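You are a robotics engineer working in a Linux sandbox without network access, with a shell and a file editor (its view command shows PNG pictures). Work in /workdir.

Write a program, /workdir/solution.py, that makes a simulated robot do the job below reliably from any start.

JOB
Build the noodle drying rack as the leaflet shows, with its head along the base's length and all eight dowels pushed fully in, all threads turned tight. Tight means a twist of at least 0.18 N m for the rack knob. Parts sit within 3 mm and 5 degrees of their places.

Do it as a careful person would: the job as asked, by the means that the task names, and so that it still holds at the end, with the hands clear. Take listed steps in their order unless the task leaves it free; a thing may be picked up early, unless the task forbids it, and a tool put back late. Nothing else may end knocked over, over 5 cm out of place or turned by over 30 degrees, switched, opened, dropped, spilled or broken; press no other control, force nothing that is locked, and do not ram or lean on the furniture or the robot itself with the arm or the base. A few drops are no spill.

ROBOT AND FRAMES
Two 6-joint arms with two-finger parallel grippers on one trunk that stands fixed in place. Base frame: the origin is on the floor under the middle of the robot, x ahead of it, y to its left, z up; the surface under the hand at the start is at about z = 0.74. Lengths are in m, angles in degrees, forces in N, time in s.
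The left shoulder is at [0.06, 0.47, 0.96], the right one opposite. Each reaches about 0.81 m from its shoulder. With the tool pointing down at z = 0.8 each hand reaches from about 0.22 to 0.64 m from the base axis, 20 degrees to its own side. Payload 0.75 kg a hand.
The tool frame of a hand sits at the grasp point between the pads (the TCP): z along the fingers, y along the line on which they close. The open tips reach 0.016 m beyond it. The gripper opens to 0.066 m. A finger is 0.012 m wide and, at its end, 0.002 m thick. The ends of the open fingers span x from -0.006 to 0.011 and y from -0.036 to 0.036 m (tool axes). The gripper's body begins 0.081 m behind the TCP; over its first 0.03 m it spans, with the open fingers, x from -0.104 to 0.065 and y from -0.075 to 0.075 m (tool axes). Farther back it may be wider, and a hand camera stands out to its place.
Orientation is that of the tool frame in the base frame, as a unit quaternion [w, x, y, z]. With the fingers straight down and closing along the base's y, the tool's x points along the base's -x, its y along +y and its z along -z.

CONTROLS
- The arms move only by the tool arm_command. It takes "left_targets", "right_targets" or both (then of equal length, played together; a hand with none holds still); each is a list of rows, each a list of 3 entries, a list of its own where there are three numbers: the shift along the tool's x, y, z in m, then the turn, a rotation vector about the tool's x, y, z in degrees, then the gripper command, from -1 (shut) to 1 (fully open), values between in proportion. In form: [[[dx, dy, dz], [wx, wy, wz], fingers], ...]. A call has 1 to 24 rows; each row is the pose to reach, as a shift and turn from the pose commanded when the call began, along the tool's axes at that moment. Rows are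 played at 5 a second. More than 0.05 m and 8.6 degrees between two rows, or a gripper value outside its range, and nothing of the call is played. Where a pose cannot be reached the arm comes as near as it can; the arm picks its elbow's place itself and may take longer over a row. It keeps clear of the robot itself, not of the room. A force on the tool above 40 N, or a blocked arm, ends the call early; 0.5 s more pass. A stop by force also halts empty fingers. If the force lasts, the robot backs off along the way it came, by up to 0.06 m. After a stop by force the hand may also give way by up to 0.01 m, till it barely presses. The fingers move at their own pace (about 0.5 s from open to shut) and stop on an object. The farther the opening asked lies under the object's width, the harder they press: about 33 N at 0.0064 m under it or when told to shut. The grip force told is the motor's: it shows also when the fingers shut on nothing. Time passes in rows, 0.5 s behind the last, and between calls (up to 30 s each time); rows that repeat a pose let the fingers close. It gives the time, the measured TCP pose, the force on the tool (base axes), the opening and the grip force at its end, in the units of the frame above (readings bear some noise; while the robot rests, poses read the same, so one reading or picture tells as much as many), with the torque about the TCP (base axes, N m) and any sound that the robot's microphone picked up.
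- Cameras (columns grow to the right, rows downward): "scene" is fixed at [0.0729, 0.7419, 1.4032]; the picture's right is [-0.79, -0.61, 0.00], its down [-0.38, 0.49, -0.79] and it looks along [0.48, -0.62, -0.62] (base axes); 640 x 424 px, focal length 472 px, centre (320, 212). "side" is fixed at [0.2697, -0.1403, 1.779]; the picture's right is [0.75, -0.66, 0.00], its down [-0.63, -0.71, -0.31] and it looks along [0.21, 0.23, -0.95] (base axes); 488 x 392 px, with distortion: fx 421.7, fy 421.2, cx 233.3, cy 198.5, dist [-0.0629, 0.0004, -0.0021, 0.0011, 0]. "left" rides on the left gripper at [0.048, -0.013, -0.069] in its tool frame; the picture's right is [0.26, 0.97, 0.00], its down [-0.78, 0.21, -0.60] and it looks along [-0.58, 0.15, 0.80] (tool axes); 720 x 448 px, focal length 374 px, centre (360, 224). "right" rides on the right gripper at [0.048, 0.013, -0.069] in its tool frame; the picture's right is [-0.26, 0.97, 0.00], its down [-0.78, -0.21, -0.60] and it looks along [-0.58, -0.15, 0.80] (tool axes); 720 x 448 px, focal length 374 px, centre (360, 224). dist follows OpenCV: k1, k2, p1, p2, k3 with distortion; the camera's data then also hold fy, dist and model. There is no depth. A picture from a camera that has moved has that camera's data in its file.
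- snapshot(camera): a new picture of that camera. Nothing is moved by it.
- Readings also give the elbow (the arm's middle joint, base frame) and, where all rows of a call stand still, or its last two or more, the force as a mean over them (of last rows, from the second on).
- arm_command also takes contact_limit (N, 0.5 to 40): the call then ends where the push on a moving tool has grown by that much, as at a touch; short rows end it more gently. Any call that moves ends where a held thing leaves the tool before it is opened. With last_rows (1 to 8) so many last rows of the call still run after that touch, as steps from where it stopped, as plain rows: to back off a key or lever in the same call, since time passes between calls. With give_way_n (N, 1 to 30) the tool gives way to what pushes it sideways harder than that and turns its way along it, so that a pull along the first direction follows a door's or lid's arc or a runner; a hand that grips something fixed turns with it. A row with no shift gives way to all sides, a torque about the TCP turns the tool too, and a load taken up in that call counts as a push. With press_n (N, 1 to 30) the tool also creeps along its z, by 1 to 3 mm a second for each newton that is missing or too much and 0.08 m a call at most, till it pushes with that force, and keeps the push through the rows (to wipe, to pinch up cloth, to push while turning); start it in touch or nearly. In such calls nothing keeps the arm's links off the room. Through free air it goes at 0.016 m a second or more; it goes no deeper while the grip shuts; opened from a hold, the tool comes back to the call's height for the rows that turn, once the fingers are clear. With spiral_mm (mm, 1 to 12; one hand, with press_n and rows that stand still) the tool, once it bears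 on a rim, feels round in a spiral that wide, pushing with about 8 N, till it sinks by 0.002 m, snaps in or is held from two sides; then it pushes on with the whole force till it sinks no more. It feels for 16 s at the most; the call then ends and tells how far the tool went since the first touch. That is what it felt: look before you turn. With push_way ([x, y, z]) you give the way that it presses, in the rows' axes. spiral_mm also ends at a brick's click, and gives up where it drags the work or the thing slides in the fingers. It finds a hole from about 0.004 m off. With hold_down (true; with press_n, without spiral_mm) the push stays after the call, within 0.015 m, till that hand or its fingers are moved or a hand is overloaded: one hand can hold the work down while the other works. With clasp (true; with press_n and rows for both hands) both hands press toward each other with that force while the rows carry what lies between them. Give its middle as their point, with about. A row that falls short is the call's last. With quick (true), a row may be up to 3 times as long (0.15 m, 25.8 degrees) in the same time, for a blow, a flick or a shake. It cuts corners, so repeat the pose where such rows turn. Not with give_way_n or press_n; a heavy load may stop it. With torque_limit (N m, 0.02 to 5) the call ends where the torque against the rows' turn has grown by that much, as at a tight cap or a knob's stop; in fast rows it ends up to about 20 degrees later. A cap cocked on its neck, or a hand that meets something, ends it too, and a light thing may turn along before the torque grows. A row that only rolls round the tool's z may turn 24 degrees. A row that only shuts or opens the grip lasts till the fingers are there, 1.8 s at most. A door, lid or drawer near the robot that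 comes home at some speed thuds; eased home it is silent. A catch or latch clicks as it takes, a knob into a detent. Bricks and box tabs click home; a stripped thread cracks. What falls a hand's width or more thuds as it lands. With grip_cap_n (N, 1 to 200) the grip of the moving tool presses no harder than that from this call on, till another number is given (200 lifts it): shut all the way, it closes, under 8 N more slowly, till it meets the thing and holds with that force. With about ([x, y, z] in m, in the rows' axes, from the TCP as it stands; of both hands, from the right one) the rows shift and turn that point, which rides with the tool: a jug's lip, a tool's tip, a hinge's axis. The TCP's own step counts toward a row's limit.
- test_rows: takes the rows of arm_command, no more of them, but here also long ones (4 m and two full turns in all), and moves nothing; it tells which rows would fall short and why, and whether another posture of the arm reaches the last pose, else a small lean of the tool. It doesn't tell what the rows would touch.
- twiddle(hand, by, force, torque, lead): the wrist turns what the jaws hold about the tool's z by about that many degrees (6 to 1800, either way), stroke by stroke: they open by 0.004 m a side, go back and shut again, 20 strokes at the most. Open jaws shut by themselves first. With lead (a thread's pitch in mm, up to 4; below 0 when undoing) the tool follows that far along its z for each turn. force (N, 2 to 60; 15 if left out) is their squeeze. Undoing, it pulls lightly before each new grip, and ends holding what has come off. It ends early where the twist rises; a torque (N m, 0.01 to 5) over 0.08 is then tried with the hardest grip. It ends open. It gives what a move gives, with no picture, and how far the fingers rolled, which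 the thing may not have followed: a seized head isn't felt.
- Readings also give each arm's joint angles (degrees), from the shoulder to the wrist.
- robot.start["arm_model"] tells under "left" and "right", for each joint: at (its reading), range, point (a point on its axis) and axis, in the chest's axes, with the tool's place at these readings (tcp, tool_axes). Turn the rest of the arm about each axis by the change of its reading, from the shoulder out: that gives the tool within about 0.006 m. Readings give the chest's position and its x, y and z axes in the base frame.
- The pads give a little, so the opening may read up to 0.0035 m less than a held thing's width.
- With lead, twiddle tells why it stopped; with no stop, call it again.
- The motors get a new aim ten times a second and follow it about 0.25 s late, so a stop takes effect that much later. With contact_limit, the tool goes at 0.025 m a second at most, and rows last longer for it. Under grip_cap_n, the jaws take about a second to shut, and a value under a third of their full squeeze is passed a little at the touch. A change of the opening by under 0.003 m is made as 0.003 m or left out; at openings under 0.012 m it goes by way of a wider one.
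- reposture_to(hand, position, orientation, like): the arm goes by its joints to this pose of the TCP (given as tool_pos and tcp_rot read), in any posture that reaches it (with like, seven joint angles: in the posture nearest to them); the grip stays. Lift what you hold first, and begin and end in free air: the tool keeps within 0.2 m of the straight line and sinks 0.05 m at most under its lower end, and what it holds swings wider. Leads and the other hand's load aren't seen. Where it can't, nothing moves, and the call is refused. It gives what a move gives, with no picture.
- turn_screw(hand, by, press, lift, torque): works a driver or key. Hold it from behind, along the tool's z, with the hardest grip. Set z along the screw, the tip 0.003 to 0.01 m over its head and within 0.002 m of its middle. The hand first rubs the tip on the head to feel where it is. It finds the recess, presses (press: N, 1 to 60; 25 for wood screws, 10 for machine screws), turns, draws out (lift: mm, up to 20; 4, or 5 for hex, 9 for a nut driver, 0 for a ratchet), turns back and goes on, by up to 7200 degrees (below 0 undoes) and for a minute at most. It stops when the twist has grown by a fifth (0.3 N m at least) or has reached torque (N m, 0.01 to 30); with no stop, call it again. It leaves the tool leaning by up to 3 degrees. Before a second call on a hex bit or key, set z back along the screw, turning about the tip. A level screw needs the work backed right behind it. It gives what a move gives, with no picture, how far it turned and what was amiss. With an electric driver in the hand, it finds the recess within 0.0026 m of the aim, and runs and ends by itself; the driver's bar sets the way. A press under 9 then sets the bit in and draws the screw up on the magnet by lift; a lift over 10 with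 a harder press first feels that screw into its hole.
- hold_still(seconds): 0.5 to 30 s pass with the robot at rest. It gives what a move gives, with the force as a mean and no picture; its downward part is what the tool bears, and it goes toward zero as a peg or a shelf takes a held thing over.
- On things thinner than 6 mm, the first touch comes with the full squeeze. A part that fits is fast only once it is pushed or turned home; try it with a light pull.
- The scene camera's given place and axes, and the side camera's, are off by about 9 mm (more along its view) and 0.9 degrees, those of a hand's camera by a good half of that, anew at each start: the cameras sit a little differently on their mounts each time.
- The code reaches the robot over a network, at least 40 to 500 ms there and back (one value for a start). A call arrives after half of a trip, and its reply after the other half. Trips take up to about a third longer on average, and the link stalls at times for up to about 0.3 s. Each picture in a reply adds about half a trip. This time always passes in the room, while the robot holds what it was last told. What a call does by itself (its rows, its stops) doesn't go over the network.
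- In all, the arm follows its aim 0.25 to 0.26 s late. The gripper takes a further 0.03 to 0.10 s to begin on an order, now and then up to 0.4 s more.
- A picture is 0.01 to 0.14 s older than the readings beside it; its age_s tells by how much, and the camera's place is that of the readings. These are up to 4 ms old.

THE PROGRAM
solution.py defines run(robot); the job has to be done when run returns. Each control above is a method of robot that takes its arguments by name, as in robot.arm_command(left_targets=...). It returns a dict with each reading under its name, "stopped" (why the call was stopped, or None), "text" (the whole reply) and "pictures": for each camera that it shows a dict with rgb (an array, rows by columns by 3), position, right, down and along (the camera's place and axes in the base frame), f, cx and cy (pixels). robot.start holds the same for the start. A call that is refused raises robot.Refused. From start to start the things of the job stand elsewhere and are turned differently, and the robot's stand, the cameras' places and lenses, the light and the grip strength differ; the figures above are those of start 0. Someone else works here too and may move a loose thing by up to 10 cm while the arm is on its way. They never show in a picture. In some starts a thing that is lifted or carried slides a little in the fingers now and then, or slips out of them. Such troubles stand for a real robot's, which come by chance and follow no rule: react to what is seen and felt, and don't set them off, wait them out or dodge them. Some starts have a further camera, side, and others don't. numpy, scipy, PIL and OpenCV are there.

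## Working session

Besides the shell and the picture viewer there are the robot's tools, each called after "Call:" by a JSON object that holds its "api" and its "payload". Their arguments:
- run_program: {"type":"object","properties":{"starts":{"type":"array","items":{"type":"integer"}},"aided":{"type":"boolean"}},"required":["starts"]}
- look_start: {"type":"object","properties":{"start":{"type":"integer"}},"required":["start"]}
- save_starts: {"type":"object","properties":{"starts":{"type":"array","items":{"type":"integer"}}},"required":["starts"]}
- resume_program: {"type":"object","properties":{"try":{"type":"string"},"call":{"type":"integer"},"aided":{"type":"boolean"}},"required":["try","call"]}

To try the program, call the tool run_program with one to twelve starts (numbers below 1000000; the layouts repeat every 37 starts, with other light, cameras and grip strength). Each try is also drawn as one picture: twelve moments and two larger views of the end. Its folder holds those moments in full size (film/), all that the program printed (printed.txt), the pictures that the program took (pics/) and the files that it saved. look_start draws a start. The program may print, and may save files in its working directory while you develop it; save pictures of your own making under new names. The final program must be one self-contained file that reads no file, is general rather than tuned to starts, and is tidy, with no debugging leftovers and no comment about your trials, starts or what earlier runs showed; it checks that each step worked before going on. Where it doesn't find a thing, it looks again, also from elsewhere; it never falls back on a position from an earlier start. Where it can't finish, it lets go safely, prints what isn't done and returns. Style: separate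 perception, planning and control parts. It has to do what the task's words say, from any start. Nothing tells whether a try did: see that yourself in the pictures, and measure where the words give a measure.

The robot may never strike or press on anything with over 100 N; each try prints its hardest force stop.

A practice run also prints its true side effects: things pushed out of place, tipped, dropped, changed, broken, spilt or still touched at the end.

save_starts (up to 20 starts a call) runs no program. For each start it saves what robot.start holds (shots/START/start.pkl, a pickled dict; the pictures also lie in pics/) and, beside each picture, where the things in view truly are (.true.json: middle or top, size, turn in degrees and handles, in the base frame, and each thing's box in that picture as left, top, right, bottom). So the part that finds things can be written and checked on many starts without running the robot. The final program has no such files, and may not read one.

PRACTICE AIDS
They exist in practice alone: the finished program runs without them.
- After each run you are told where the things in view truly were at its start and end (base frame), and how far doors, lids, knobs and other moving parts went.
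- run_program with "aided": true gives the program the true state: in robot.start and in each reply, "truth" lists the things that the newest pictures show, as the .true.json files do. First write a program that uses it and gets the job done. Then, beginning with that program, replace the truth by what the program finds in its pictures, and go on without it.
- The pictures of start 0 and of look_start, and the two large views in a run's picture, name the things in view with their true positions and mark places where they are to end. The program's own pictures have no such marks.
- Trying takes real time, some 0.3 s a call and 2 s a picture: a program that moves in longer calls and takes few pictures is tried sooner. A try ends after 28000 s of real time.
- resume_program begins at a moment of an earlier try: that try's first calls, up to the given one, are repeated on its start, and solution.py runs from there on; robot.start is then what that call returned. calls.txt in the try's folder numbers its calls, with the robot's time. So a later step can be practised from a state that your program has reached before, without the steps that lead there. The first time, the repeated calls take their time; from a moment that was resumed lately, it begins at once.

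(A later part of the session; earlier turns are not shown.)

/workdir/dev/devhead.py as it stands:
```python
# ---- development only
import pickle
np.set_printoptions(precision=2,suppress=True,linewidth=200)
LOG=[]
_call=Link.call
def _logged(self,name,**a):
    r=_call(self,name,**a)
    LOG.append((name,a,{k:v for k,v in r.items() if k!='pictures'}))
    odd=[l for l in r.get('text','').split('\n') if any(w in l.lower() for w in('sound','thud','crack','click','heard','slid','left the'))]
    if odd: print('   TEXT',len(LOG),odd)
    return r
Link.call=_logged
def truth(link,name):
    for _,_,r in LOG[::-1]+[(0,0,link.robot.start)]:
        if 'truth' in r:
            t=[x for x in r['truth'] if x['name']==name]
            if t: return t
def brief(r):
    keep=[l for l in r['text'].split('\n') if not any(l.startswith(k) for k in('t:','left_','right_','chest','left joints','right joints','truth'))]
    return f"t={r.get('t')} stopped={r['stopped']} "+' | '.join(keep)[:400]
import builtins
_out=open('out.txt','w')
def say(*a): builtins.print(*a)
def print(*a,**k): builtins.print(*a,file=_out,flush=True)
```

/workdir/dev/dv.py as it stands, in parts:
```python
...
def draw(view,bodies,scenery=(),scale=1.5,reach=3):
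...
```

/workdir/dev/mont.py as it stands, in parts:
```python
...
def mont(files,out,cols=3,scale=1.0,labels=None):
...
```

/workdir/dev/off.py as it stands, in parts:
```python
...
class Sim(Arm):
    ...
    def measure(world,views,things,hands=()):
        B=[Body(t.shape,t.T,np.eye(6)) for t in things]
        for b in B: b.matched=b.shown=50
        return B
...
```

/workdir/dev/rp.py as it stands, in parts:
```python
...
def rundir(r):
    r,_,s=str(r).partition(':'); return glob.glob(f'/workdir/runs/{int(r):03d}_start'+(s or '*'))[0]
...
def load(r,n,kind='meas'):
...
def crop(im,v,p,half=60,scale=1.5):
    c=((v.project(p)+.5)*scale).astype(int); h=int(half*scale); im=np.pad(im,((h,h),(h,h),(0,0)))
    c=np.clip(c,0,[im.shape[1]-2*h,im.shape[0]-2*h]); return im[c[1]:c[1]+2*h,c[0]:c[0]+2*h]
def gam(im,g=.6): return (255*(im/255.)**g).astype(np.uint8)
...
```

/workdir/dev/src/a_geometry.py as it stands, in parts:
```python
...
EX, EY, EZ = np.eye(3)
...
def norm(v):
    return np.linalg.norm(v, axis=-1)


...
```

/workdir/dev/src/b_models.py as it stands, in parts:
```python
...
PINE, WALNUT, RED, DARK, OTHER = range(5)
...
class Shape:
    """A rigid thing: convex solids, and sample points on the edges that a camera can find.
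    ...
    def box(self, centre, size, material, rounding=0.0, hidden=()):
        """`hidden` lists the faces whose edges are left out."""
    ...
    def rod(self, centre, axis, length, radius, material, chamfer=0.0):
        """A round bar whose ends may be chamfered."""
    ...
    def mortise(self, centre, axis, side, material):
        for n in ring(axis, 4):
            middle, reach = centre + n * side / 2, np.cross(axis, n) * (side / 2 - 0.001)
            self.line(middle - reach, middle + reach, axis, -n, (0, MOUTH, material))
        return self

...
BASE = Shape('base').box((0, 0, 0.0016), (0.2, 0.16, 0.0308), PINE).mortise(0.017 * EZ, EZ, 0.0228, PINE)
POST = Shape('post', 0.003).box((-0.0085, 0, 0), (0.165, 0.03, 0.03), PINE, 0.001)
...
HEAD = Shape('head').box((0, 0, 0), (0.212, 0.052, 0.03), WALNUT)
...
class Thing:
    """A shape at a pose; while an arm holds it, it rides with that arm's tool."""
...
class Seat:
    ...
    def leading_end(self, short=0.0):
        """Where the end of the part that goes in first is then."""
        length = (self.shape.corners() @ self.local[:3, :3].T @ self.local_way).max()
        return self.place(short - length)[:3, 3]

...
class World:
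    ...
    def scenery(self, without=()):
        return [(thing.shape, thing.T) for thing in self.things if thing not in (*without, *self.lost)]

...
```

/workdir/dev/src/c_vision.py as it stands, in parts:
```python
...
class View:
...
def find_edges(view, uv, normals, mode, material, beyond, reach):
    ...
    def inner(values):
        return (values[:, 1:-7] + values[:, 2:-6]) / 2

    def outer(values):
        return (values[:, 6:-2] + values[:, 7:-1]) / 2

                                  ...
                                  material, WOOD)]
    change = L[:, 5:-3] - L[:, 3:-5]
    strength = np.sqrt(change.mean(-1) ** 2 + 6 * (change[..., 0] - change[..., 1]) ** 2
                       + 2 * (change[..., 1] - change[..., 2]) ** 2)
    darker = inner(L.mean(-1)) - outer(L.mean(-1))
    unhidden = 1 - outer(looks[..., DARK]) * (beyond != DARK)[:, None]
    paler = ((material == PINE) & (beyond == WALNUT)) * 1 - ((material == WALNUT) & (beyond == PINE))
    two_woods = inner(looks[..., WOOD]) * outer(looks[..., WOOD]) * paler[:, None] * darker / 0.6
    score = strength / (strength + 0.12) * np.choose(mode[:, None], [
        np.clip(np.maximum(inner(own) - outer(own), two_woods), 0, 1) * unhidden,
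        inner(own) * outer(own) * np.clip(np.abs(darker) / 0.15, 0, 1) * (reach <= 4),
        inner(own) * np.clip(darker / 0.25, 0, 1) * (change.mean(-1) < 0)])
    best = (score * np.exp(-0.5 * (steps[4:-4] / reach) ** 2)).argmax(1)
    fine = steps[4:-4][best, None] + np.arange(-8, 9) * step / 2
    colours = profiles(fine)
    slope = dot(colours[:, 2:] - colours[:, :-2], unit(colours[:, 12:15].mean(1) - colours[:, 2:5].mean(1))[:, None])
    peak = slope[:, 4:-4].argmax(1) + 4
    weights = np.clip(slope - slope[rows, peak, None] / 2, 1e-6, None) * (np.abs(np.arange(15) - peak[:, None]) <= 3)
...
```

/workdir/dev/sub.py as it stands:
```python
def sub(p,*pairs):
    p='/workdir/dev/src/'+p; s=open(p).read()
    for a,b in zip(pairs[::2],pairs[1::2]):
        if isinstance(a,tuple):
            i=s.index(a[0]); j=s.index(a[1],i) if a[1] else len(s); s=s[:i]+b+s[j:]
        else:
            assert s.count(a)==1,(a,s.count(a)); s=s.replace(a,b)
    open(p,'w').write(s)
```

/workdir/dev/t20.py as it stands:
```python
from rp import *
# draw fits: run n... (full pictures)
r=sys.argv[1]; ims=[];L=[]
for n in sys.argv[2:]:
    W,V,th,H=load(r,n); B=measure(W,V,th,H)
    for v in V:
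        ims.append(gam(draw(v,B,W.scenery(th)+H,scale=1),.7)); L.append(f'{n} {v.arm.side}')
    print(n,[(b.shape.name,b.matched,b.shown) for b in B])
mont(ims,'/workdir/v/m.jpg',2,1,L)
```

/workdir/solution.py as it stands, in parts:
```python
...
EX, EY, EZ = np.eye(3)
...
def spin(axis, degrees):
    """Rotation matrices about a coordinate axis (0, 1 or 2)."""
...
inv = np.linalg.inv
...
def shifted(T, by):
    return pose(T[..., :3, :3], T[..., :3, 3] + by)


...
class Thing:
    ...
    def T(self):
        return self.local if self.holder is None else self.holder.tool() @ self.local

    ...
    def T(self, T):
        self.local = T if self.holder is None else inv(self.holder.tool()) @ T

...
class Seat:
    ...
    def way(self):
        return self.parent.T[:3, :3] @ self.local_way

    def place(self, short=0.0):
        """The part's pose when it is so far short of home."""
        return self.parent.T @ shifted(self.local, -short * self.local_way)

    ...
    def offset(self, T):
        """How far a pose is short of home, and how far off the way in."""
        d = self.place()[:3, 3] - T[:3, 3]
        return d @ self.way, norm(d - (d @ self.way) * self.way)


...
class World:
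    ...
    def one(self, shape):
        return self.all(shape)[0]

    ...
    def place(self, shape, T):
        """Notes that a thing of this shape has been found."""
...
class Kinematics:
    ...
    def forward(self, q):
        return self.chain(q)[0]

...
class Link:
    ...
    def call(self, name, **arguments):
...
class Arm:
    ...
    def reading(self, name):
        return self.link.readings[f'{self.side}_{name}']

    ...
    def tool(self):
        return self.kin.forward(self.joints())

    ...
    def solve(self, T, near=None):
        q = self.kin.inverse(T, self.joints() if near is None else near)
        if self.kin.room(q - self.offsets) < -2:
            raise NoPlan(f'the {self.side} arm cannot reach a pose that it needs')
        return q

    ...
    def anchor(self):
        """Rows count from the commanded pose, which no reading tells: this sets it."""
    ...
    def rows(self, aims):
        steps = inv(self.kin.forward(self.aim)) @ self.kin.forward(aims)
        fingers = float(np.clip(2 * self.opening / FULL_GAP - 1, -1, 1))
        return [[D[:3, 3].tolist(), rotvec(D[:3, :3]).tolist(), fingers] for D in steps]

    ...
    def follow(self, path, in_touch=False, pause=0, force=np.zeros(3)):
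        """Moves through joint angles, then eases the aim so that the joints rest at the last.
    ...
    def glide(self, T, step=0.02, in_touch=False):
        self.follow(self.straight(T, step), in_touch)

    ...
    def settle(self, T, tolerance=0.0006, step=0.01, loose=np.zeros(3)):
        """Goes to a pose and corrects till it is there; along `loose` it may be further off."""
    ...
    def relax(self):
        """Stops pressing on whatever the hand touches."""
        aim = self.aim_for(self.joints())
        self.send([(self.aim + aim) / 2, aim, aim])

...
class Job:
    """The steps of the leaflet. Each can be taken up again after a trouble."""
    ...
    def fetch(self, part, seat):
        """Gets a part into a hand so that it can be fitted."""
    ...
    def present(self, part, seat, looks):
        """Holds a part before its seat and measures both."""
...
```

View /workdir/v/m.jpg

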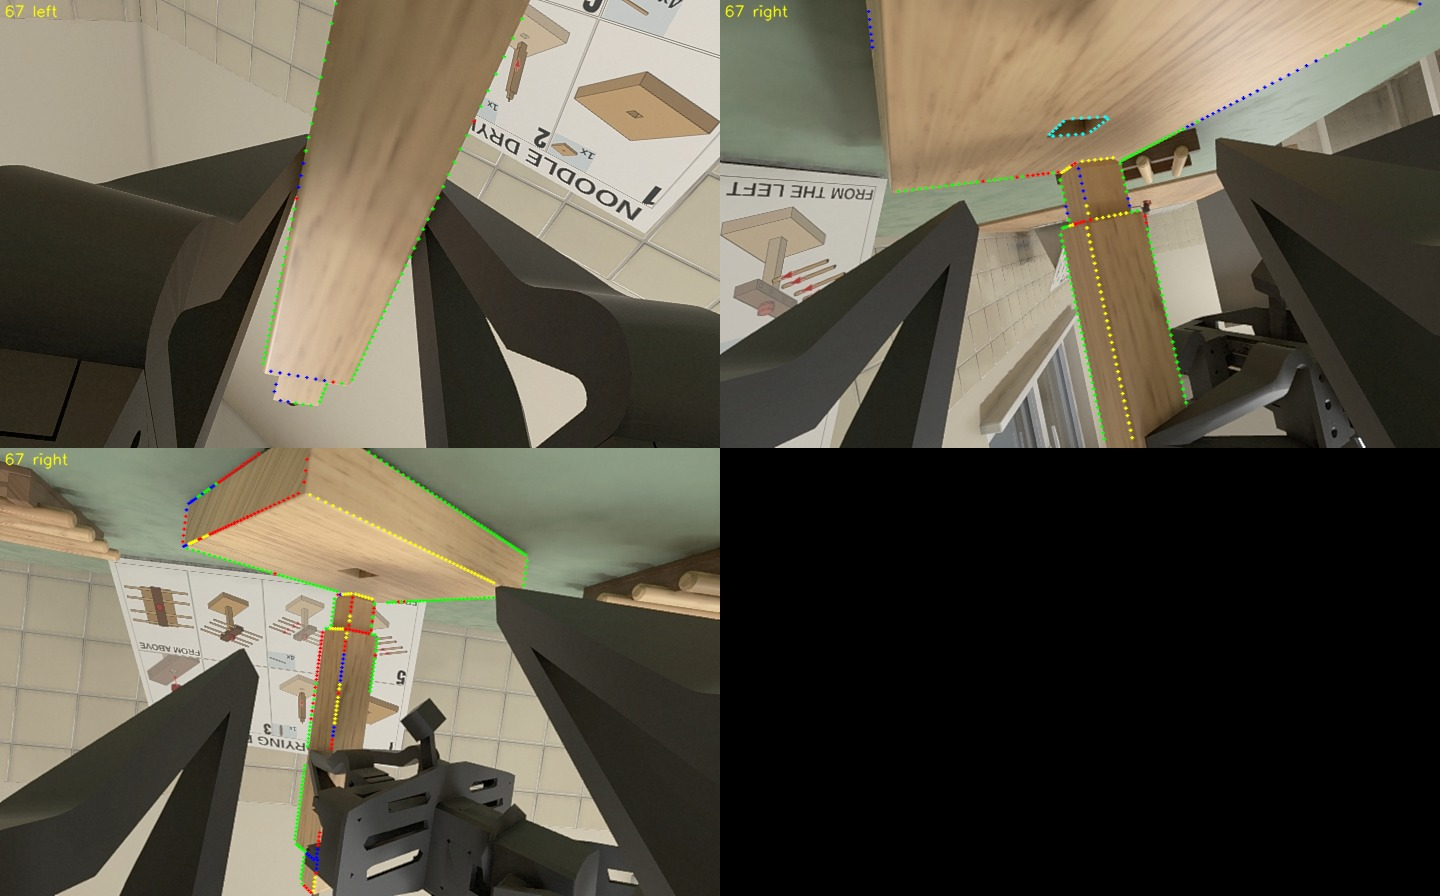

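```bash
cd /workdir/dev; export OMP_NUM_THREADS=1 OPENBLAS_NUM_THREADS=1
cat > t21.py <<'E'
from rp import *
r=sys.argv[1]; st0,LOG=pickle.load(open(rundir(r)+'/log.pkl','rb')); side=sys.argv[2]
for i in range(int(sys.argv[3]),int(sys.argv[4])):
    name,a,rep=LOG[i]
    tr=[(x['name'][5:],x['centre'],x['yaw'],x.get('tilt')) for x in rep.get('truth',[]) if x['name'] in sys.argv[5:]]
    print(i+1,name[:5],[k[0]+str(len(v)) for k,v in a.items() if 'targets' in k] or a.get('camera',''),rep.get('t'),rep.get(side+'_tool_pos'),rep.get(side+'_contact_force'),rep.get(side+'_joint angles'),rep.get('stopped') or '',tr if name=='snapshot' else '')
E
python t21.py 29:1 left 60 82 'rack post' 'rack base'; python t21.py 29:3 left 62 72 'rack post' 'rack base'
```

```text
61 arm_c ['l1'] 174.4 [0.5378, 0.02, 0.916] [-1.0, 0.7, 0.8] [45.8, 43.8, 0.0, 92.4, 11.4, -46.0, -4.9]  
62 arm_c ['r22'] 179.8 [0.5382, 0.0202, 0.9159] [-0.1, -0.2, -0.3] [45.7, 43.8, 0.0, 92.5, 11.4, -46.0, -4.9]  
63 snaps right None None None None  [('base', [0.552, 0.032, 0.757], 145.0, 0), ('post', [0.551, 0.031, 0.909], -35.0, 1)]
64 arm_c ['r24'] 186.7 [0.5384, 0.0204, 0.9157] [-0.3, 0.2, -0.6] [45.7, 43.8, 0.0, 92.5, 11.4, -46.1, -4.9]  
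65 arm_c ['r8'] 189.3 [0.5385, 0.0205, 0.9156] [0.0, -0.6, -1.0] [45.7, 43.8, 0.0, 92.5, 11.4, -46.1, -4.9]  
66 snaps right None None None None  [('base', [0.552, 0.032, 0.757], 145.0, 0), ('post', [0.551, 0.032, 0.909], -35.0, 1)]
67 snaps left None None None None  [('base', [0.552, 0.032, 0.757], 145.0, 0), ('post', [0.551, 0.032, 0.909], -35.0, 1)]
68 arm_c ['l7'] 193.9 [0.5399, 0.0211, 0.8995] [-4.2, 3.9, -0.1] [44.8, 46.0, 0.0, 91.9, 7.8, -47.3, -2.1]  
69 arm_c ['l5'] 195.9 [0.54, 0.0211, 0.9005] [1.9, -1.6, -3.2] [44.8, 46.0, 0.0, 91.9, 7.9, -47.4, -2.1]  
70 arm_c ['l5'] 197.8 [0.5395, 0.0201, 0.9009] [-2.0, 3.4, -2.0] [45.0, 46.0, 0.0, 91.8, 8.3, -47.3, -2.0]  
71 arm_c ['l8'] 200.4 [0.5398, 0.02, 0.8943] [-2.9, 3.5, 0.9] [45.0, 47.1, 0.0, 91.5, 7.9, -48.4, -2.1]  
72 arm_c ['l10'] 203.3 [0.5392, 0.0203, 0.9146] [4.3, -4.0, -5.1] [45.0, 44.0, 0.0, 92.4, 8.7, -45.8, -2.7]  
73 arm_c ['l5'] 205.2 [0.539, 0.0203, 0.9156] [0.2, -0.8, -3.2] [45.0, 43.7, 0.0, 92.5, 8.6, -45.5, -2.6]  
74 arm_c ['r5'] 207.2 [0.5392, 0.0205, 0.916] [0.4, 0.0, -3.7] [45.0, 43.7, 0.0, 92.4, 8.6, -45.5, -2.6]  
75 snaps right None None None None  [('base', [0.552, 0.032, 0.757], 145.0, 0), ('post', [0.551, 0.031, 0.91], -37.0, 1)]
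76 arm_c ['r24'] 214.3 [0.5393, 0.0201, 0.9174] [-0.4, -2.0, -2.9] [45.0, 43.6, 0.0, 92.4, 8.6, -45.5, -2.6]  
77 arm_c ['r12'] 217.7 [0.5394, 0.0201, 0.918] [1.2, -1.0, -2.6] [45.0, 43.6, 0.0, 92.4, 8.6, -45.6, -2.6]  
78 snaps right None None None None  [('base', [0.552, 0.032, 0.757], 145.0, 0), ('post', [0.552, 0.031, 0.912], -37.0, 0)]
79 snaps left None None None None  [('base', [0.552, 0.032, 0.757], 145.0, 0), ('post', [0.552, 0.031, 0.912], -37.0, 0)]
80 arm_c ['l8'] 222.4 [0.5387, 0.0202, 0.9003] [-4.0, 4.8, -0.3] [44.9, 46.2, 0.0, 92.0, 7.4, -48.1, -1.5]  
81 arm_c ['l8'] 225.0 [0.5384, 0.0185, 0.897] [-0.5, 0.3, 1.1] [44.8, 47.2, 0.0, 91.4, 6.3, -49.5, -0.7]  
82 arm_c ['l9'] 227.7 [0.5387, 0.0196, 0.9164] [2.4, -4.1, -4.0] [44.8, 43.9, 0.0, 92.4, 7.1, -46.2, -1.7]  
63 arm_c ['r8'] 160.5 [0.4934, 0.0527, 0.9212] [-1.3, 0.4, -0.6] [40.1, 37.0, 0.0, 107.0, -14.2, -54.8, 8.1]  
64 snaps right None None None None  [('base', [0.496, 0.042, 0.757], -52.0, 0), ('post', [0.495, 0.046, 0.911], -52.0, 0)]
65 snaps left None None None None  [('base', [0.496, 0.042, 0.757], -52.0, 0), ('post', [0.495, 0.046, 0.911], -52.0, 0)]
66 arm_c ['l5'] 163.6 [0.4912, 0.0482, 0.92] [-2.0, 1.2, 0.2] [40.4, 37.4, 0.0, 106.4, -15.0, -54.9, 9.0]  
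67 arm_c ['l8'] 165.8 [0.4938, 0.0494, 0.9027] [-1.7, 1.6, 0.5] [40.3, 40.2, 0.0, 105.7, -13.9, -56.8, 7.7]  
68 arm_c ['l5'] 167.5 [0.4924, 0.0491, 0.9027] [1.4, -1.2, -4.7] [40.2, 40.2, 0.0, 105.8, -14.7, -57.1, 8.3]  
69 arm_c ['l8'] 169.7 [0.4935, 0.0493, 0.8937] [-0.8, -0.2, -0.4] [40.3, 41.7, 0.0, 105.3, -14.0, -58.0, 7.5]  
70 arm_c ['l12'] 172.8 [0.4941, 0.0497, 0.8747] [-2.6, 2.1, 1.6] [40.2, 44.9, 0.0, 104.3, -13.5, -60.5, 7.0]  
71 arm_c ['l3'] 174.0 [0.4941, 0.0496, 0.8748] [-2.3, 1.9, -2.0] [40.2, 44.9, 0.0, 104.3, -13.5, -60.5, 7.0]  
72 arm_c ['l3'] 175.5 [0.4942, 0.0495, 0.875] [-1.3, 0.9, -2.9] [40.2, 44.9, 0.0, 104.3, -13.5, -60.5, 7.0]  
```

```bash
cd /workdir/dev; cp -r src old/src_029; cat > e4.py <<'E'

def feel(self,part,seat):
    arm=part.holder; way=arm.kin.forward(arm.aim)[:3,:3].T@seat.way
    r=arm.link.call('arm_command',**{arm.side+'_targets':arm.rows(np.array([arm.aim]*4))},press_n=6,spiral_mm=3,push_way=way.tolist())
    print('spiral',brief(r),np.array(seat.offset(part.T))*1000,r[arm.side+'_contact_force'])
    arm.anchor()
    r=arm.link.call('snapshot',camera='scene'); print([(x['name'],x['centre'],x['yaw'],x['tilt']) for x in r.get('truth',[]) if x['name'] in('rack base','rack post')])
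    return seat.offset(part.T)[0]<seat.depth-.006
_enter=Job.enter
def enter(self,part,seat,depth):
    return _enter(self,part,seat,depth) or feel(self,part,seat)
Job.enter=enter
E
cat src/*.py devhead.py e3.py e4.py > ../solution.py; echo "dict(resume='/workdir/runs/029_start2/state_2.pkl',last=2)" > cfg.txt
```

```text
(no output)
```

Call:
{"api": "resume_program", "payload": {"try": "029_start2", "call": 49, "aided": true}}

```text
start 2: the program ran to its end; ended at 172 s after 31 calls; force stops 0; side effects: none; picture: runs/030_start2/film.png
truly, at the start (base frame, m): rack base middle [0.461, -0.064, 0.757], turned 95.0 degrees; rack post middle [0.321, 0.312, 0.755], turned 72.0 degrees; rack head middle [0.332, -0.299, 0.755], turned 14.0 degrees; dowel middle [0.522, 0.271, 0.764], turned -97.0 degrees; dowel middle [0.56, 0.266, 0.764], turned -97.0 degrees; dowel middle [0.598, 0.262, 0.764], turned -97.0 degrees; dowel middle [0.636, 0.257, 0.764], turned -97.0 degrees; dowel middle [0.432, -0.281, 0.764], turned -100.0 degrees; dowel middle [0.471, -0.288, 0.764], turned -100.0 degrees; dowel middle [0.508, -0.294, 0.764], turned -100.0 degrees; dowel middle [0.546, -0.3, 0.764], turned -100.0 degrees; rack knob middle [0.356, 0.11, 0.753], turned 171.0 degrees; dowel rest middle [0.489, -0.291, 0.751], turned -100.0 degrees; dowel rest middle [0.578, 0.264, 0.751], turned -97.0 degrees; leaflet middle [0.706, -0.067, 0.873], turned -84.0 degrees
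truly, at the end (base frame, m): rack base middle [0.461, -0.064, 0.757], turned 95.0 degrees; rack post middle [0.461, -0.064, 0.865], turned -84.0 degrees; rack head middle [0.332, -0.299, 0.755], turned 14.0 degrees; dowel middle [0.522, 0.271, 0.764], turned -97.0 degrees; dowel middle [0.56, 0.266, 0.764], turned -97.0 degrees; dowel middle [0.598, 0.262, 0.764], turned -97.0 degrees; dowel middle [0.636, 0.257, 0.764], turned -97.0 degrees; dowel middle [0.432, -0.281, 0.764], turned -100.0 degrees; dowel middle [0.471, -0.288, 0.764], turned -100.0 degrees; dowel middle [0.508, -0.294, 0.764], turned -100.0 degrees; dowel middle [0.546, -0.3, 0.764], turned -100.0 degrees; rack knob middle [0.356, 0.11, 0.753], turned 171.0 degrees; leaflet middle [0.706, -0.067, 0.873], turned -84.0 degrees; dowel rest middle [0.489, -0.291, 0.751], turned -100.0 degrees; dowel rest middle [0.578, 0.264, 0.751], turned -97.0 degrees
calls 80 real 51 The rack is built. |
```

```bash
cd /workdir/dev; cut -c1-600 ../runs/030_start2/out.txt
```

```text
== 2 the post into the base call 49 t=105.8 real 0
   [52] measure post 79/81 d=[-0.5 -0.5  0.6] 0.1deg
   [49-57] take post left cost 0.7 gap 0.0293
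   [64] measure base 205/247 d=[-0.7 -0.4  0.4] 0.3deg post 224/254 d=[-0.1  0.4 -1.6] 1.0deg relerr [0.5 0.2 0.4]
   [57-64] present [41.43  0.89]
   [73-74] advance True want 19 got [20.02  0.71]
   [74-75] advance True want -3 got [0.28 0.74]
   [80] measure base 103/108 d=[-0.5  2.3  0.4] 0.5deg post 189/192 d=[ 0.4 -0.1  0.4] 1.2deg relerr [ 1.5 -2.3  0.3]
   [80-80] inspect [0.26 3.13]
The rack is built.
```

```bash
cd /workdir/dev; export OMP_NUM_THREADS=1 OPENBLAS_NUM_THREADS=1
cat > t22.py <<'E'
from rp import *
# crops around the joint: run n...
r=sys.argv[1]; ims=[];L=[]
for n in sys.argv[2:]:
    W,V,th,H=load(r,n); B=measure(W,V,th,H)
    s={BASE:post_seat,POST:head_seat,HEAD:knob_seat}[th[0].shape](Thing(th[0].shape,B[0].T))
    for v in V[1:]:
        ims.append(gam(crop(draw(v,B,W.scenery(th)+H,scale=4),v,s.leading_end(s.depth+.012),75,4),.7)); L.append(f'{n} {v.arm.side}')
    print(n,[(b.shape.name,b.matched,b.shown) for b in B])
mont(ims,'/workdir/v/m.jpg',2,1,L)
E
python t22.py 29:2 68 111
```

```text
68 [('base', np.int64(208), np.int64(262)), ('post', np.int64(233), np.int64(263))]
111 [('base', np.int64(205), np.int64(255)), ('post', np.int64(231), np.int64(259))]
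```

View /workdir/v/m.jpg

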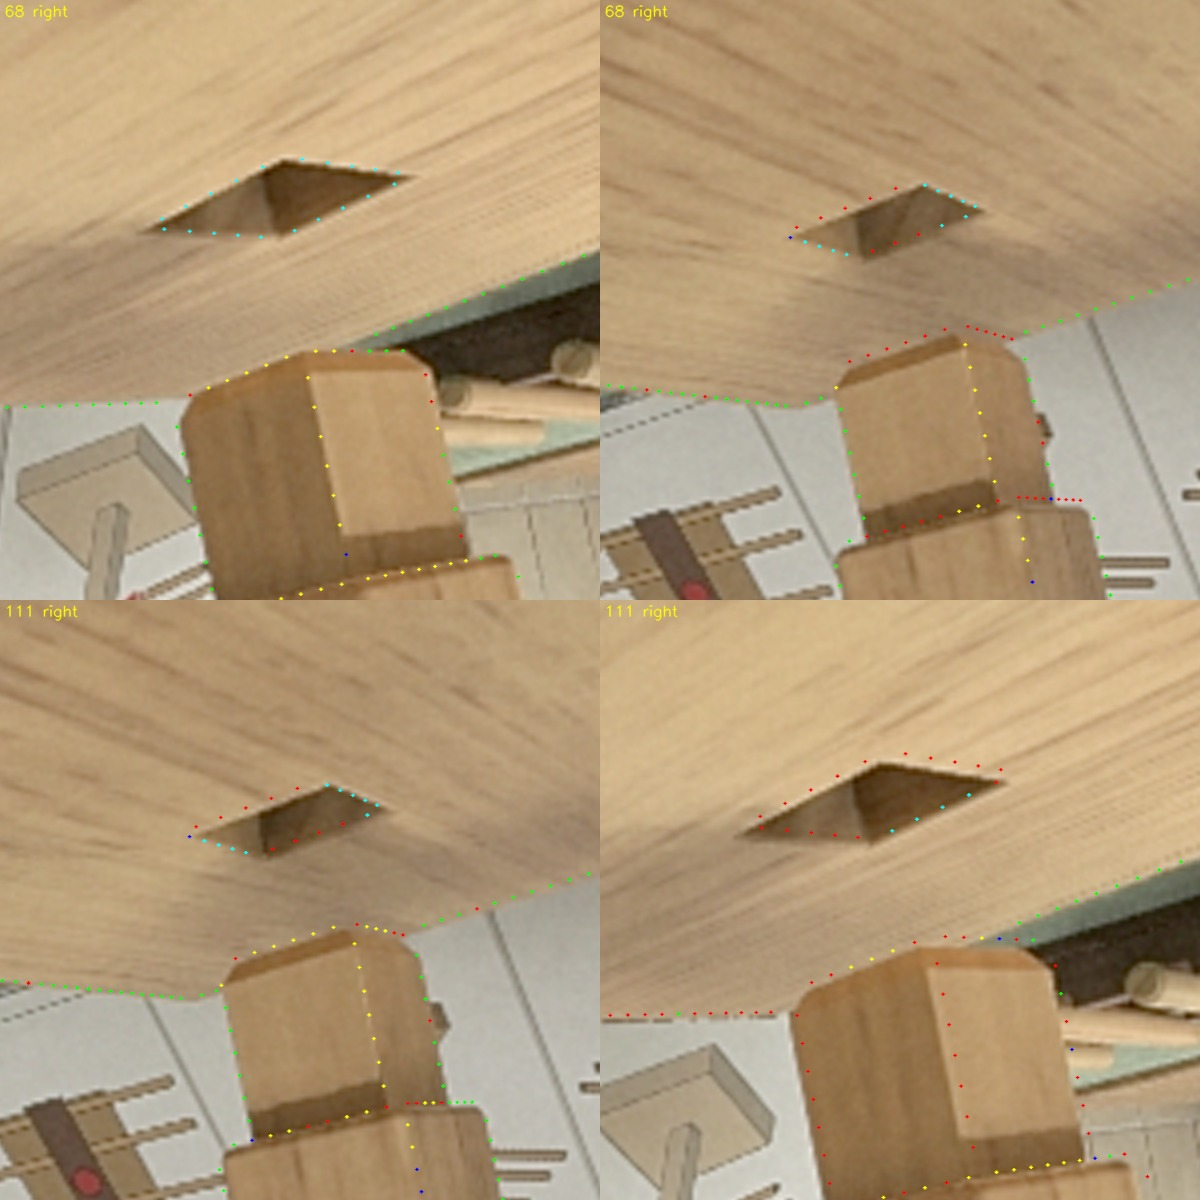

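```bash
cd /workdir/dev; cat > e4.py <<'E'

def tru(arm,names=('rack base','rack post')):
    r=arm.link.call('snapshot',camera='scene'); return [(x['centre'],x['yaw'],x['tilt']) for x in r.get('truth',[]) if x['name'] in names]
def spiral(self,part,seat,off):
    arm=part.holder; way=arm.kin.forward(arm.aim)[:3,:3].T@seat.way; t=arm.link.readings['t']
    r=arm.link.call('arm_command',**{arm.side+'_targets':arm.rows(np.array([arm.aim]*4))},press_n=6,spiral_mm=3,push_way=way.tolist())
    print('spiral',brief(r),np.array(seat.offset(part.T))*1000,r[arm.side+'_contact_force'],r['t']-t)
    arm.anchor()
def wiggle(self,part,seat,off):
    arm=part.holder; here=arm.tool()
    for rad in (.002,.004,.006):
        path=[arm.solve(shifted(here,spin(2,a)@EX*rad)) for a in np.arange(0,721,60)]+[arm.solve(here)]
        arm.follow(path,True,force=6*seat.way)
        print('wiggle',rad,np.array(seat.offset(part.T))*1000,arm.reading('contact_force'))
        if seat.offset(part.T)[0]<seat.depth-.005: break
    arm.relax()
def fit_part(self,seat):
    part = self.world.one(seat.shape); self.fetch(part, seat); arm = part.holder; self.present(part, seat, 2)
    for off in ((.002,0,0),(0,.002,0),(-.002,-.002,0),(.003,-.002,0)):
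      for m in (wiggle,spiral):
        off=np.array(off)
        arm.settle(shifted(seat.place(seat.depth+.004),off)@inv(part.local),step=.005,loose=seat.way)
        arm.glide(shifted(seat.place(seat.depth-.007),off)@inv(part.local),.003,True)
        print(off,np.array(seat.offset(part.T))*1000,tru(arm))
        if seat.offset(part.T)[0]>seat.depth-.004:
            try: m(self,part,seat,off)
            except Trouble as e: print(e)
            print('   ->',tru(arm),part.T[:3,3]*1000)
        arm.glide(shifted(arm.tool(),-seat.way*(seat.depth+.008-seat.offset(part.T)[0])),.004,True)
Job.fit_part=fit_part
E
cat src/*.py devhead.py e3.py e4.py > ../solution.py
```

```text
(no output)
```

Call:
{"api": "resume_program", "payload": {"try": "029_start2", "call": 49, "aided": true}}

```text
start 2: the program ran to its end; ended at 325 s after 90 calls; force stops 0; side effects: rack post is still touched; picture: runs/031_start2/film.png
truly, at the start (base frame, m): rack base middle [0.461, -0.064, 0.757], turned 95.0 degrees; rack post middle [0.321, 0.312, 0.755], turned 72.0 degrees; rack head middle [0.332, -0.299, 0.755], turned 14.0 degrees; dowel middle [0.522, 0.271, 0.764], turned -97.0 degrees; dowel middle [0.56, 0.266, 0.764], turned -97.0 degrees; dowel middle [0.598, 0.262, 0.764], turned -97.0 degrees; dowel middle [0.636, 0.257, 0.764], turned -97.0 degrees; dowel middle [0.432, -0.281, 0.764], turned -100.0 degrees; dowel middle [0.471, -0.288, 0.764], turned -100.0 degrees; dowel middle [0.508, -0.294, 0.764], turned -100.0 degrees; dowel middle [0.546, -0.3, 0.764], turned -100.0 degrees; rack knob middle [0.356, 0.11, 0.753], turned 171.0 degrees; dowel rest middle [0.489, -0.291, 0.751], turned -100.0 degrees; dowel rest middle [0.578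, 0.264, 0.751], turned -97.0 degrees; leaflet middle [0.706, -0.067, 0.873], turned -84.0 degrees
truly, at the end (base frame, m): rack base middle [0.46, -0.063, 0.757], turned 96.0 degrees; rack post middle [0.465, -0.069, 0.901], turned -83.0 degrees; rack head middle [0.332, -0.299, 0.755], turned 14.0 degrees; dowel middle [0.522, 0.271, 0.764], turned -97.0 degrees; dowel middle [0.56, 0.266, 0.764], turned -97.0 degrees; dowel middle [0.598, 0.262, 0.764], turned -97.0 degrees; dowel middle [0.636, 0.257, 0.764], turned -97.0 degrees; dowel middle [0.432, -0.281, 0.764], turned -100.0 degrees; dowel middle [0.471, -0.288, 0.764], turned -100.0 degrees; dowel middle [0.508, -0.294, 0.764], turned -100.0 degrees; dowel middle [0.546, -0.3, 0.764], turned -100.0 degrees; rack knob middle [0.356, 0.11, 0.753], turned 171.0 degrees; leaflet middle [0.706, -0.067, 0.873], turned -84.0 degrees; dowel rest middle [0.489, -0.291, 0.751], turned -100.0 degrees; dowel rest middle [0.578, 0.264, 0.751], turned -97.0 degrees
calls 139 real 179 wiggle 0.004 [12.94  1.06] [6.1, -4.7, -3.3] | [-0. -0.  0.] [24.47  3.24] [([0.46, -0.063, 0.757], 96.0, 0), ([0.459, -0.068, 0.891], -8 | spiral t=276.7 stopped=None the left tool went since the first touch: [0.0009, -0.0014, -0 | [ 0. -0.  0.] [23.5   4.38] [([0.46, -0.063, 0.757], 96.0, 0), ([0.463, -0.067, 0.892], -8 | wiggle 0.002 [10.09  1.05] [4.5, -4.0, -5.1] | [ 0. -0.  0.] [22.5   4.12] [([0.46, -0.063, 0.757], 96.0, 0), ([0.463, -0.067, 0.891], -8 | spiral t=321.9 stopped=None the left tool went since the first touch: [0.0008, -0.0002, -0 | The rack is built. |
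```

```bash
cd /workdir/dev; cut -c1-500 ../runs/031_start2/out.txt
```

```text
== 2 the post into the base call 49 t=105.8 real 0
   [52] measure post 79/81 d=[-0.2 -0.3  0.2] 0.1deg
   [49-57] take post left cost 0.7 gap 0.0293
   [64] measure base 207/265 d=[-1.2 -0.6 -0.1] 0.4deg post 229/260 d=[-0.1  0.4 -0.8] 1.0deg relerr [1.2 0.6 0.6]
   [57-64] present [42.6  3. ]
[0. 0. 0.] [25.21  2.73] [([0.461, -0.064, 0.757], 95.0, 0), ([0.462, -0.065, 0.89], -84.0, 0)]
wiggle 0.002 [9.59 3.1 ] [-0.8, -0.5, -2.3]
   -> [([0.461, -0.064, 0.757], 95.0, 0), ([0.46, -0.062, 0.874], -84.0, 1)] [456.95 -63.56 874.63]
[0. 0. 0.] [26.71  3.13] [([0.46, -0.063, 0.757], 95.0, 0), ([0.463, -0.067, 0.891], -84.0, 2)]
spiral t=191.8 stopped=None the left tool went since the first touch: [-0.0017, 0.0028, -0.0022] [24.7   1.45] [1.5, -2.1, 9.4] 18.30000000000001
   -> [([0.46, -0.063, 0.757], 95.0, 0), ([0.461, -0.064, 0.891], -83.0, 5)] [457.83 -65.75 889.75]
[0. 0. 0.] [24.91  0.56] [([0.46, -0.063, 0.757], 95.0, 0), ([0.46, -0.065, 0.891], -84.0, 2)]
wiggle 0.002 [24.7   1.65] [6.2, -5.0, -0.6]
wiggle 0.004 [24.5   0.86] [0.7, -1.3, 0.4]
wiggle 0.006 [11.42  1.2 ] [4.4, -4.2, -5.9]
   -> [([0.46, -0.063, 0.757], 96.0, 0), ([0.459, -0.064, 0.878], -84.0, 1)] [455.89 -66.   876.45]
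[0. 0. 0.] [23.49  0.95] [([0.46, -0.063, 0.757], 96.0, 0), ([0.461, -0.064, 0.89], -84.0, 0)]
spiral t=225.1 stopped=stopped in row 4 (left hand): it sank and bears again, or is held from two sides; the commanded pose is now the measured one the left tool went since the first touch: [-0.0002, -0.0006, -0.0253] | stopped in row 4 (left hand): it sank and bears again, or is held from two sides; the commanded pose is now the measured one [-1.57  0.83] [-1.6, 0.9, 1.4] 4.799999999999983
   -> [([0.46, -0.063, 0.757], 96.0, 0), ([0.46, -0.065, 0.865], -84.0, 1)] [457.51 -66.71 863.47]
[-0. -0.  0.] [24.23  2.63] [([0.46, -0.063, 0.757], 96.0, 0), ([0.459, -0.067, 0.891], -84.0, 2)]
wiggle 0.002 [24.24  2.64] [4.3, -4.2, 0.0]
wiggle 0.004 [12.94  1.06] [6.1, -4.7, -3.3]
   -> [([0.46, -0.063, 0.757], 96.0, 0), ([0.459, -0.066, 0.88], -84.0, 1)] [456.22 -67.51 877.97]
[-0. -0.  0.] [24.47  3.24] [([0.46, -0.063, 0.757], 96.0, 0), ([0.459, -0.068, 0.891], -84.0, 1)]
spiral t=276.7 stopped=None the left tool went since the first touch: [0.0009, -0.0014, -0.0022] [22.05  4.82] [-8.8, 8.4, 10.6] 18.19999999999999
   -> [([0.46, -0.063, 0.757], 96.0, 0), ([0.46, -0.07, 0.891], -84.0, 0)] [457.27 -71.72 887.15]
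[ 0. -0.  0.] [23.5   4.38] [([0.46, -0.063, 0.757], 96.0, 0), ([0.463, -0.067, 0.892], -83.0, 3)]
wiggle 0.002 [10.09  1.05] [4.5, -4.0, -5.1]
   -> [([0.46, -0.063, 0.757], 96.0, 0), ([0.461, -0.066, 0.879], -84.0, 1)] [457.65 -67.38 875.13]
[ 0. -0.  0.] [22.5   4.12] [([0.46, -0.063, 0.757], 96.0, 0), ([0.463, -0.067, 0.891], -84.0, 1)]
spiral t=321.9 stopped=None the left tool went since the first touch: [0.0008, -0.0002, -0.002] [20.44  6.6 ] [-2.4, 2.0, 9.7] 18.399999999999977
   -> [([0.46, -0.063, 0.757], 96.0, 0), ([0.465, -0.069, 0.891], -83.0, 1)] [462.29 -70.83 885.47]
The rack is built.
```

```bash
cd /workdir/dev; export OMP_NUM_THREADS=1 OPENBLAS_NUM_THREADS=1; python t20.py 29:3 531 414
```

```text
531 [('head', np.int64(43), np.int64(84)), ('dowel', np.int64(92), np.int64(111))]
414 [('head', np.int64(60), np.int64(82)), ('dowel', np.int64(89), np.int64(92))]
```

View /workdir/v/m.jpg

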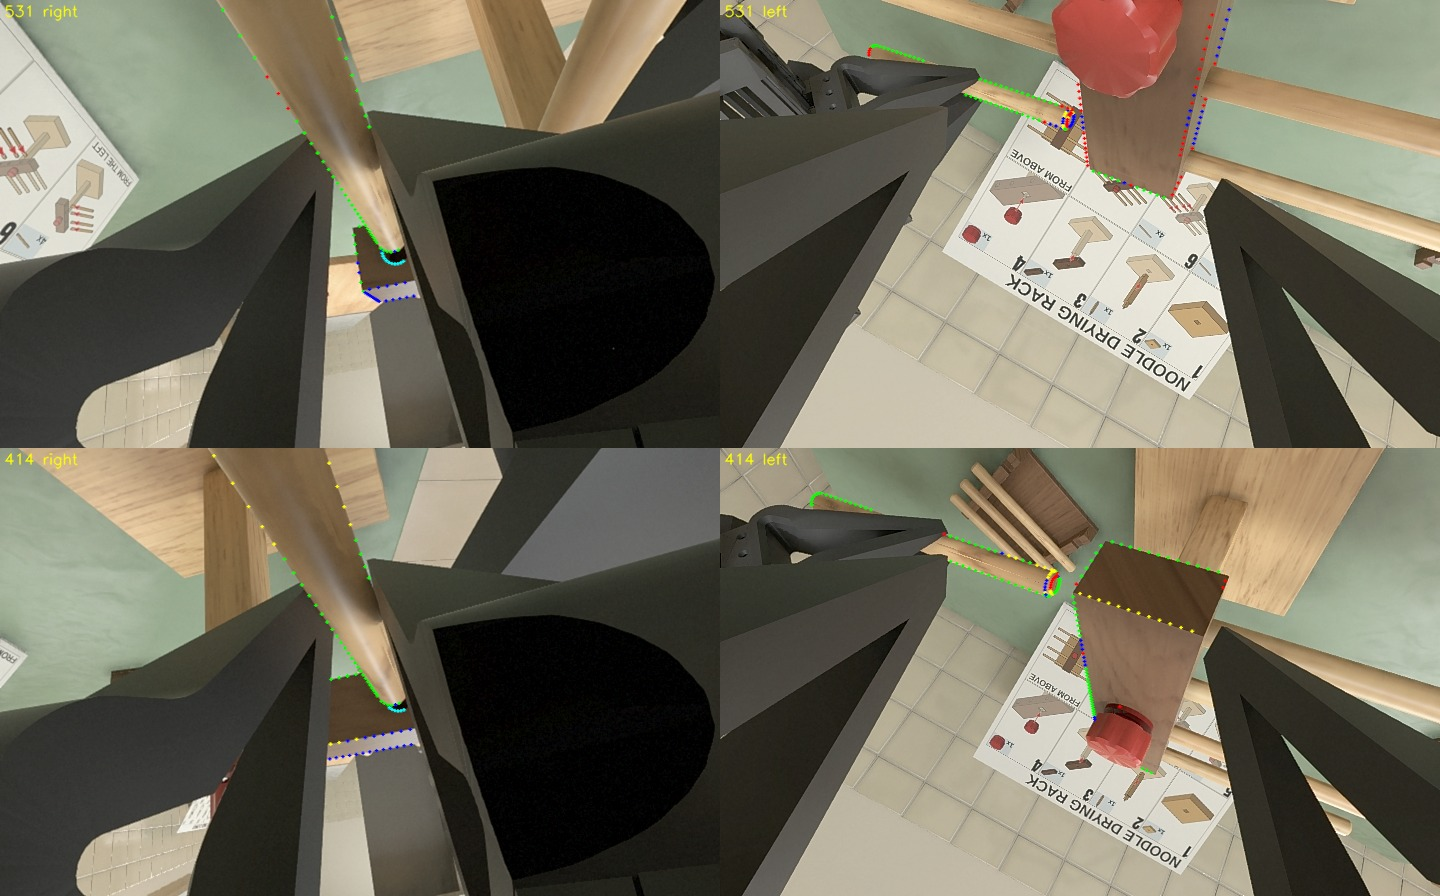

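```bash
cd /workdir/dev; export OMP_NUM_THREADS=1 OPENBLAS_NUM_THREADS=1
cat > t23.py <<'E'
from rp import *
from multiprocessing import Pool
TN={'base':'rack base','post':'rack post','head':'rack head','knob':'rack knob'}
def one(a):
    r,n,truths=a
    W,V,th,H=load(r,n); B=measure(W,V,th,H); e=None
    def tr(t):
        c=[x for x in truths if x['name']==TN.get(t.name,t.name)]
        if c:
            x=min(c,key=lambda x:norm(np.array(x['centre'])-t.T[:3,3]))
            if norm(np.array(x['centre'])-t.T[:3,3])<.025: return np.array(x['centre'])
    if len(th)==2 and th[1].holder and tr(th[0]) is not None and tr(th[1]) is not None: e=1000*(B[1].T[:3,3]-B[0].T[:3,3]-tr(th[1])+tr(th[0]))
    return r,n,[(b.shape.name,int(b.matched),int(b.shown)) for b in B[:2]],e
J=[]
for r in sys.argv[1:]:
    d=rundir(r); st0,LOG=pickle.load(open(d+'/log.pkl','rb')); n0=pickle.load(open(sorted(glob.glob(d+'/state_*.pkl'),key=lambda f:int(f.split('_')[-1][:-4]))[0],'rb'))[2]
    for f in glob.glob(d+'/meas_*.pkl'):
        n=int(f.split('_')[-1][:-4]); J.append((r,n,[x for _,_,q in LOG[max(0,n-n0-6):n-n0][::-1] for x in q.get('truth',[])]))
R=Pool(2).map(one,J)
sh=sorted((m/max(s,1),r,n,nm,m,s) for r,n,B,e in R for nm,m,s in B if nm!='dowel rest')
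print(len(R),'low shares',[f'{r}/{n} {nm} {m}/{s}' for _,r,n,nm,m,s in sh[:10]],'mean',np.mean([x[0] for x in sh]))
for k in('post','head','knob','dowel'):
    E=np.array([e for r,n,B,e in R if e is not None and B[1][0]==k])
    if len(E): print(k,len(E),'mean',E.mean(0),'rms',np.sqrt((E**2).mean(0)),'max',np.abs(E).max(0))
E
time python t23.py 29:1 29:2 29:3 29:4 30 31
python - <<'E'
from sub import sub
sub('c_vision.py',"""    score = strength / (strength + 0.12) * np.choose(mode[:, None], [
        np.clip(np.maximum(inner(own) - outer(own), two_woods), 0, 1) * unhidden,""",
"""    glare = 0.45 * inner(1 - looks[..., RED:].sum(-1)) * (reach <= 4)
    score = strength / (strength + 0.12) * np.choose(mode[:, None], [
        np.clip(np.max([inner(own) - outer(own), two_woods, glare], 0), 0, 1) * unhidden,""")
E
time python t23.py 29:1 29:2 29:3 29:4 30 31
```

```text
79 low shares ['29:3/531 head 43/84', '29:3/557 head 43/81', '29:3/583 head 47/81', '29:3/484 head 121/182', '29:3/444 head 125/178', '29:3/497 head 58/82', '29:3/293 dowel 49/68', '29:3/95 knob 38/52', '29:3/414 head 60/82', '29:3/456 head 78/102'] mean 0.8841340999325459
post 14 mean [0.991 0.913 0.535] rms [1.116 1.156 1.014] max [1.894 1.837 2.409]
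head 2 mean [ 0.257  1.156 -0.145] rms [1.102 1.156 0.408] max [1.328 1.177 0.526]
knob 3 mean [-0.146 -0.507 -0.211] rms [0.263 0.599 0.334] max [0.439 0.929 0.576]
dowel 10 mean [0.297 0.57  0.375] rms [1.241 0.89  0.587] max [1.862 1.456 1.129]
79 low shares ['29:3/95 knob 38/52', '29:4/82 knob 45/58', '29:2/87 base 213/265', '29:3/444 head 145/178', '29:2/68 base 211/259', '29:2/125 base 211/259', '29:3/170 knob 110/135', '29:4/172 knob 115/141', '29:4/116 post 87/106', '29:3/583 dowel 92/112'] mean 0.9214566215426732
post 14 mean [0.982 0.817 0.482] rms [1.1   1.094 0.99 ] max [1.898 1.801 2.408]
head 2 mean [ 0.257  1.156 -0.144] rms [1.102 1.156 0.408] max [1.328 1.177 0.526]
knob 3 mean [-0.169 -0.481 -0.188] rms [0.287 0.562 0.295] max [0.479 0.856 0.509]
dowel 10 mean [0.303 0.593 0.367] rms [1.242 0.909 0.573] max [1.862 1.42  1.129]
real	0m22.475s
user	0m39.121s
sys	0m0.890s

real	0m21.427s
user	0m38.217s
sys	0m0.687s
```

```bash
cd /workdir/dev; export OMP_NUM_THREADS=1 OPENBLAS_NUM_THREADS=1
cat > t24.py <<'E'
from rp import *
from multiprocessing import Pool
J=[]
for r,ns in (('29:1',(67,79,89,104,117)),('29:2',(68,87,99,111,125)),('29:3',(65,)),('30',(64,)),('31',(64,))):
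    d=rundir(r); st0,LOG=pickle.load(open(d+'/log.pkl','rb')); n0=49 if r in('30','31') else 0
    for n in ns:
        T=[x for _,_,q in LOG[n-n0-6:n-n0][::-1] for x in q.get('truth',[])]
        g=lambda k:np.array([x for x in T if x['name']==k][0]['centre'])
        J.append((r,n,g('rack post')-g('rack base')))
def one(a):
    (r,n,d),(rb,ds,rp,dp)=a
    b=Shape('base').box((0,0,.0016),(.2+ds,.16+ds,.0308),PINE,rb).mortise(.017*EZ,EZ,.0228,PINE); BASE.__dict__.update(b.__dict__)
    p=Shape('post',.003).box((-0.0085,0,0),(.165,.03+dp,.03+dp),PINE,rp); p.box((-0.104,0,0),(.026,.022,.022),PINE,.001,[EX]); p.box((.0885,0,0),(.029,.018,.018),PINE,.001,[-EX]); p.rod((.11,0,0),EX,.014,.0025,OTHER); POST.__dict__.update(p.__dict__)
    W,V,th,H=load(r,n); B=measure(W,V,th,H)
    return np.r_[1000*(B[1].T[:3,3]-B[0].T[:3,3]-d),B[0].matched/B[0].shown,B[1].matched/B[1].shown]
P=Pool(2)
for v in eval(sys.argv[1]):
    E=np.array(P.map(one,[(j,v) for j in J])); print(v,'mean',E.mean(0),'sd',E.std(0)[:3])
E
python t24.py '[(0,0,.001,0),(.001,0,.001,0),(.002,0,.001,0),(0,-.001,.001,0),(0,.001,.001,0),(0,0,0,0),(0,0,.002,0),(0,0,.001,-.0004)]'
```

```text
(0, 0, 0.001, 0) mean [0.835 0.823 0.411 0.889 0.915] sd [0.509 0.659 0.71 ]
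(0.001, 0, 0.001, 0) mean [ 2.155  0.741 -0.09   0.858  0.919] sd [0.807 0.867 0.692]
(0.002, 0, 0.001, 0) mean [ 2.958  0.377 -0.194  0.87   0.914] sd [0.908 1.2   0.615]
(0, -0.001, 0.001, 0) mean [2.267 0.339 0.195 0.872 0.915] sd [0.931 1.115 0.62 ]
(0, 0.001, 0.001, 0) mean [0.437 0.434 0.637 0.908 0.916] sd [0.468 0.5   0.658]
(0, 0, 0, 0) mean [0.267 0.781 0.514 0.913 0.739] sd [0.64  0.47  0.853]
(0, 0, 0.002, 0) mean [0.202 0.172 0.171 0.916 0.923] sd [0.472 0.499 0.794]
(0, 0, 0.001, -0.0004) mean [0.296 0.274 0.094 0.912 0.907] sd [0.487 0.561 0.909]
```

```bash
cd /workdir/dev; export OMP_NUM_THREADS=1 OPENBLAS_NUM_THREADS=1
python t24.py '[(0,.0005,.002,0),(0,.001,.002,0),(0,.0005,.0015,0),(0,.001,.0015,0),(0,.0015,.0015,0),(0,.0005,.0025,0)]'; python - <<'E'
import json,glob
d=json.load(open(glob.glob('/workdir/shots/*/pics/*scene.true.json')[0]))
for t in (d['things'] if isinstance(d,dict) and 'things' in d else d): print({k:t[k] for k in t if k in('name','size')})
E
```

```text
(0, 0.0005, 0.002, 0) mean [0.085 0.108 0.242 0.913 0.916] sd [0.441 0.483 0.777]
(0, 0.001, 0.002, 0) mean [-0.032 -0.035  0.204  0.914  0.921] sd [0.416 0.523 0.893]
(0, 0.0005, 0.0015, 0) mean [0.343 0.328 0.285 0.91  0.926] sd [0.46  0.505 0.739]
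(0, 0.001, 0.0015, 0) mean [0.27  0.296 0.3   0.91  0.927] sd [0.436 0.464 0.821]
(0, 0.0015, 0.0015, 0) mean [0.156 0.197 0.484 0.911 0.924] sd [0.451 0.462 0.682]
(0, 0.0005, 0.0025, 0) mean [-0.149 -0.281  0.303  0.918  0.925] sd [0.529 0.624 0.734]
{'name': 'rack base', 'size': [0.16, 0.2, 0.034]}
{'name': 'rack post', 'size': [0.03, 0.03, 0.234]}
{'name': 'rack head', 'size': [0.052, 0.212, 0.03]}
{'name': 'dowel', 'size': [0.16, 0.012, 0.012]}
{'name': 'dowel', 'size': [0.16, 0.012, 0.012]}
{'name': 'dowel', 'size': [0.16, 0.012, 0.012]}
{'name': 'dowel', 'size': [0.16, 0.012, 0.012]}
{'name': 'dowel', 'size': [0.16, 0.012, 0.012]}
{'name': 'dowel', 'size': [0.16, 0.012, 0.012]}
{'name': 'dowel', 'size': [0.16, 0.012, 0.012]}
{'name': 'dowel', 'size': [0.16, 0.012, 0.012]}
{'name': 'rack knob', 'size': [0.036, 0.036, 0.026]}
{'name': 'dowel rest', 'size': [0.12, 0.152, 0.023]}
```

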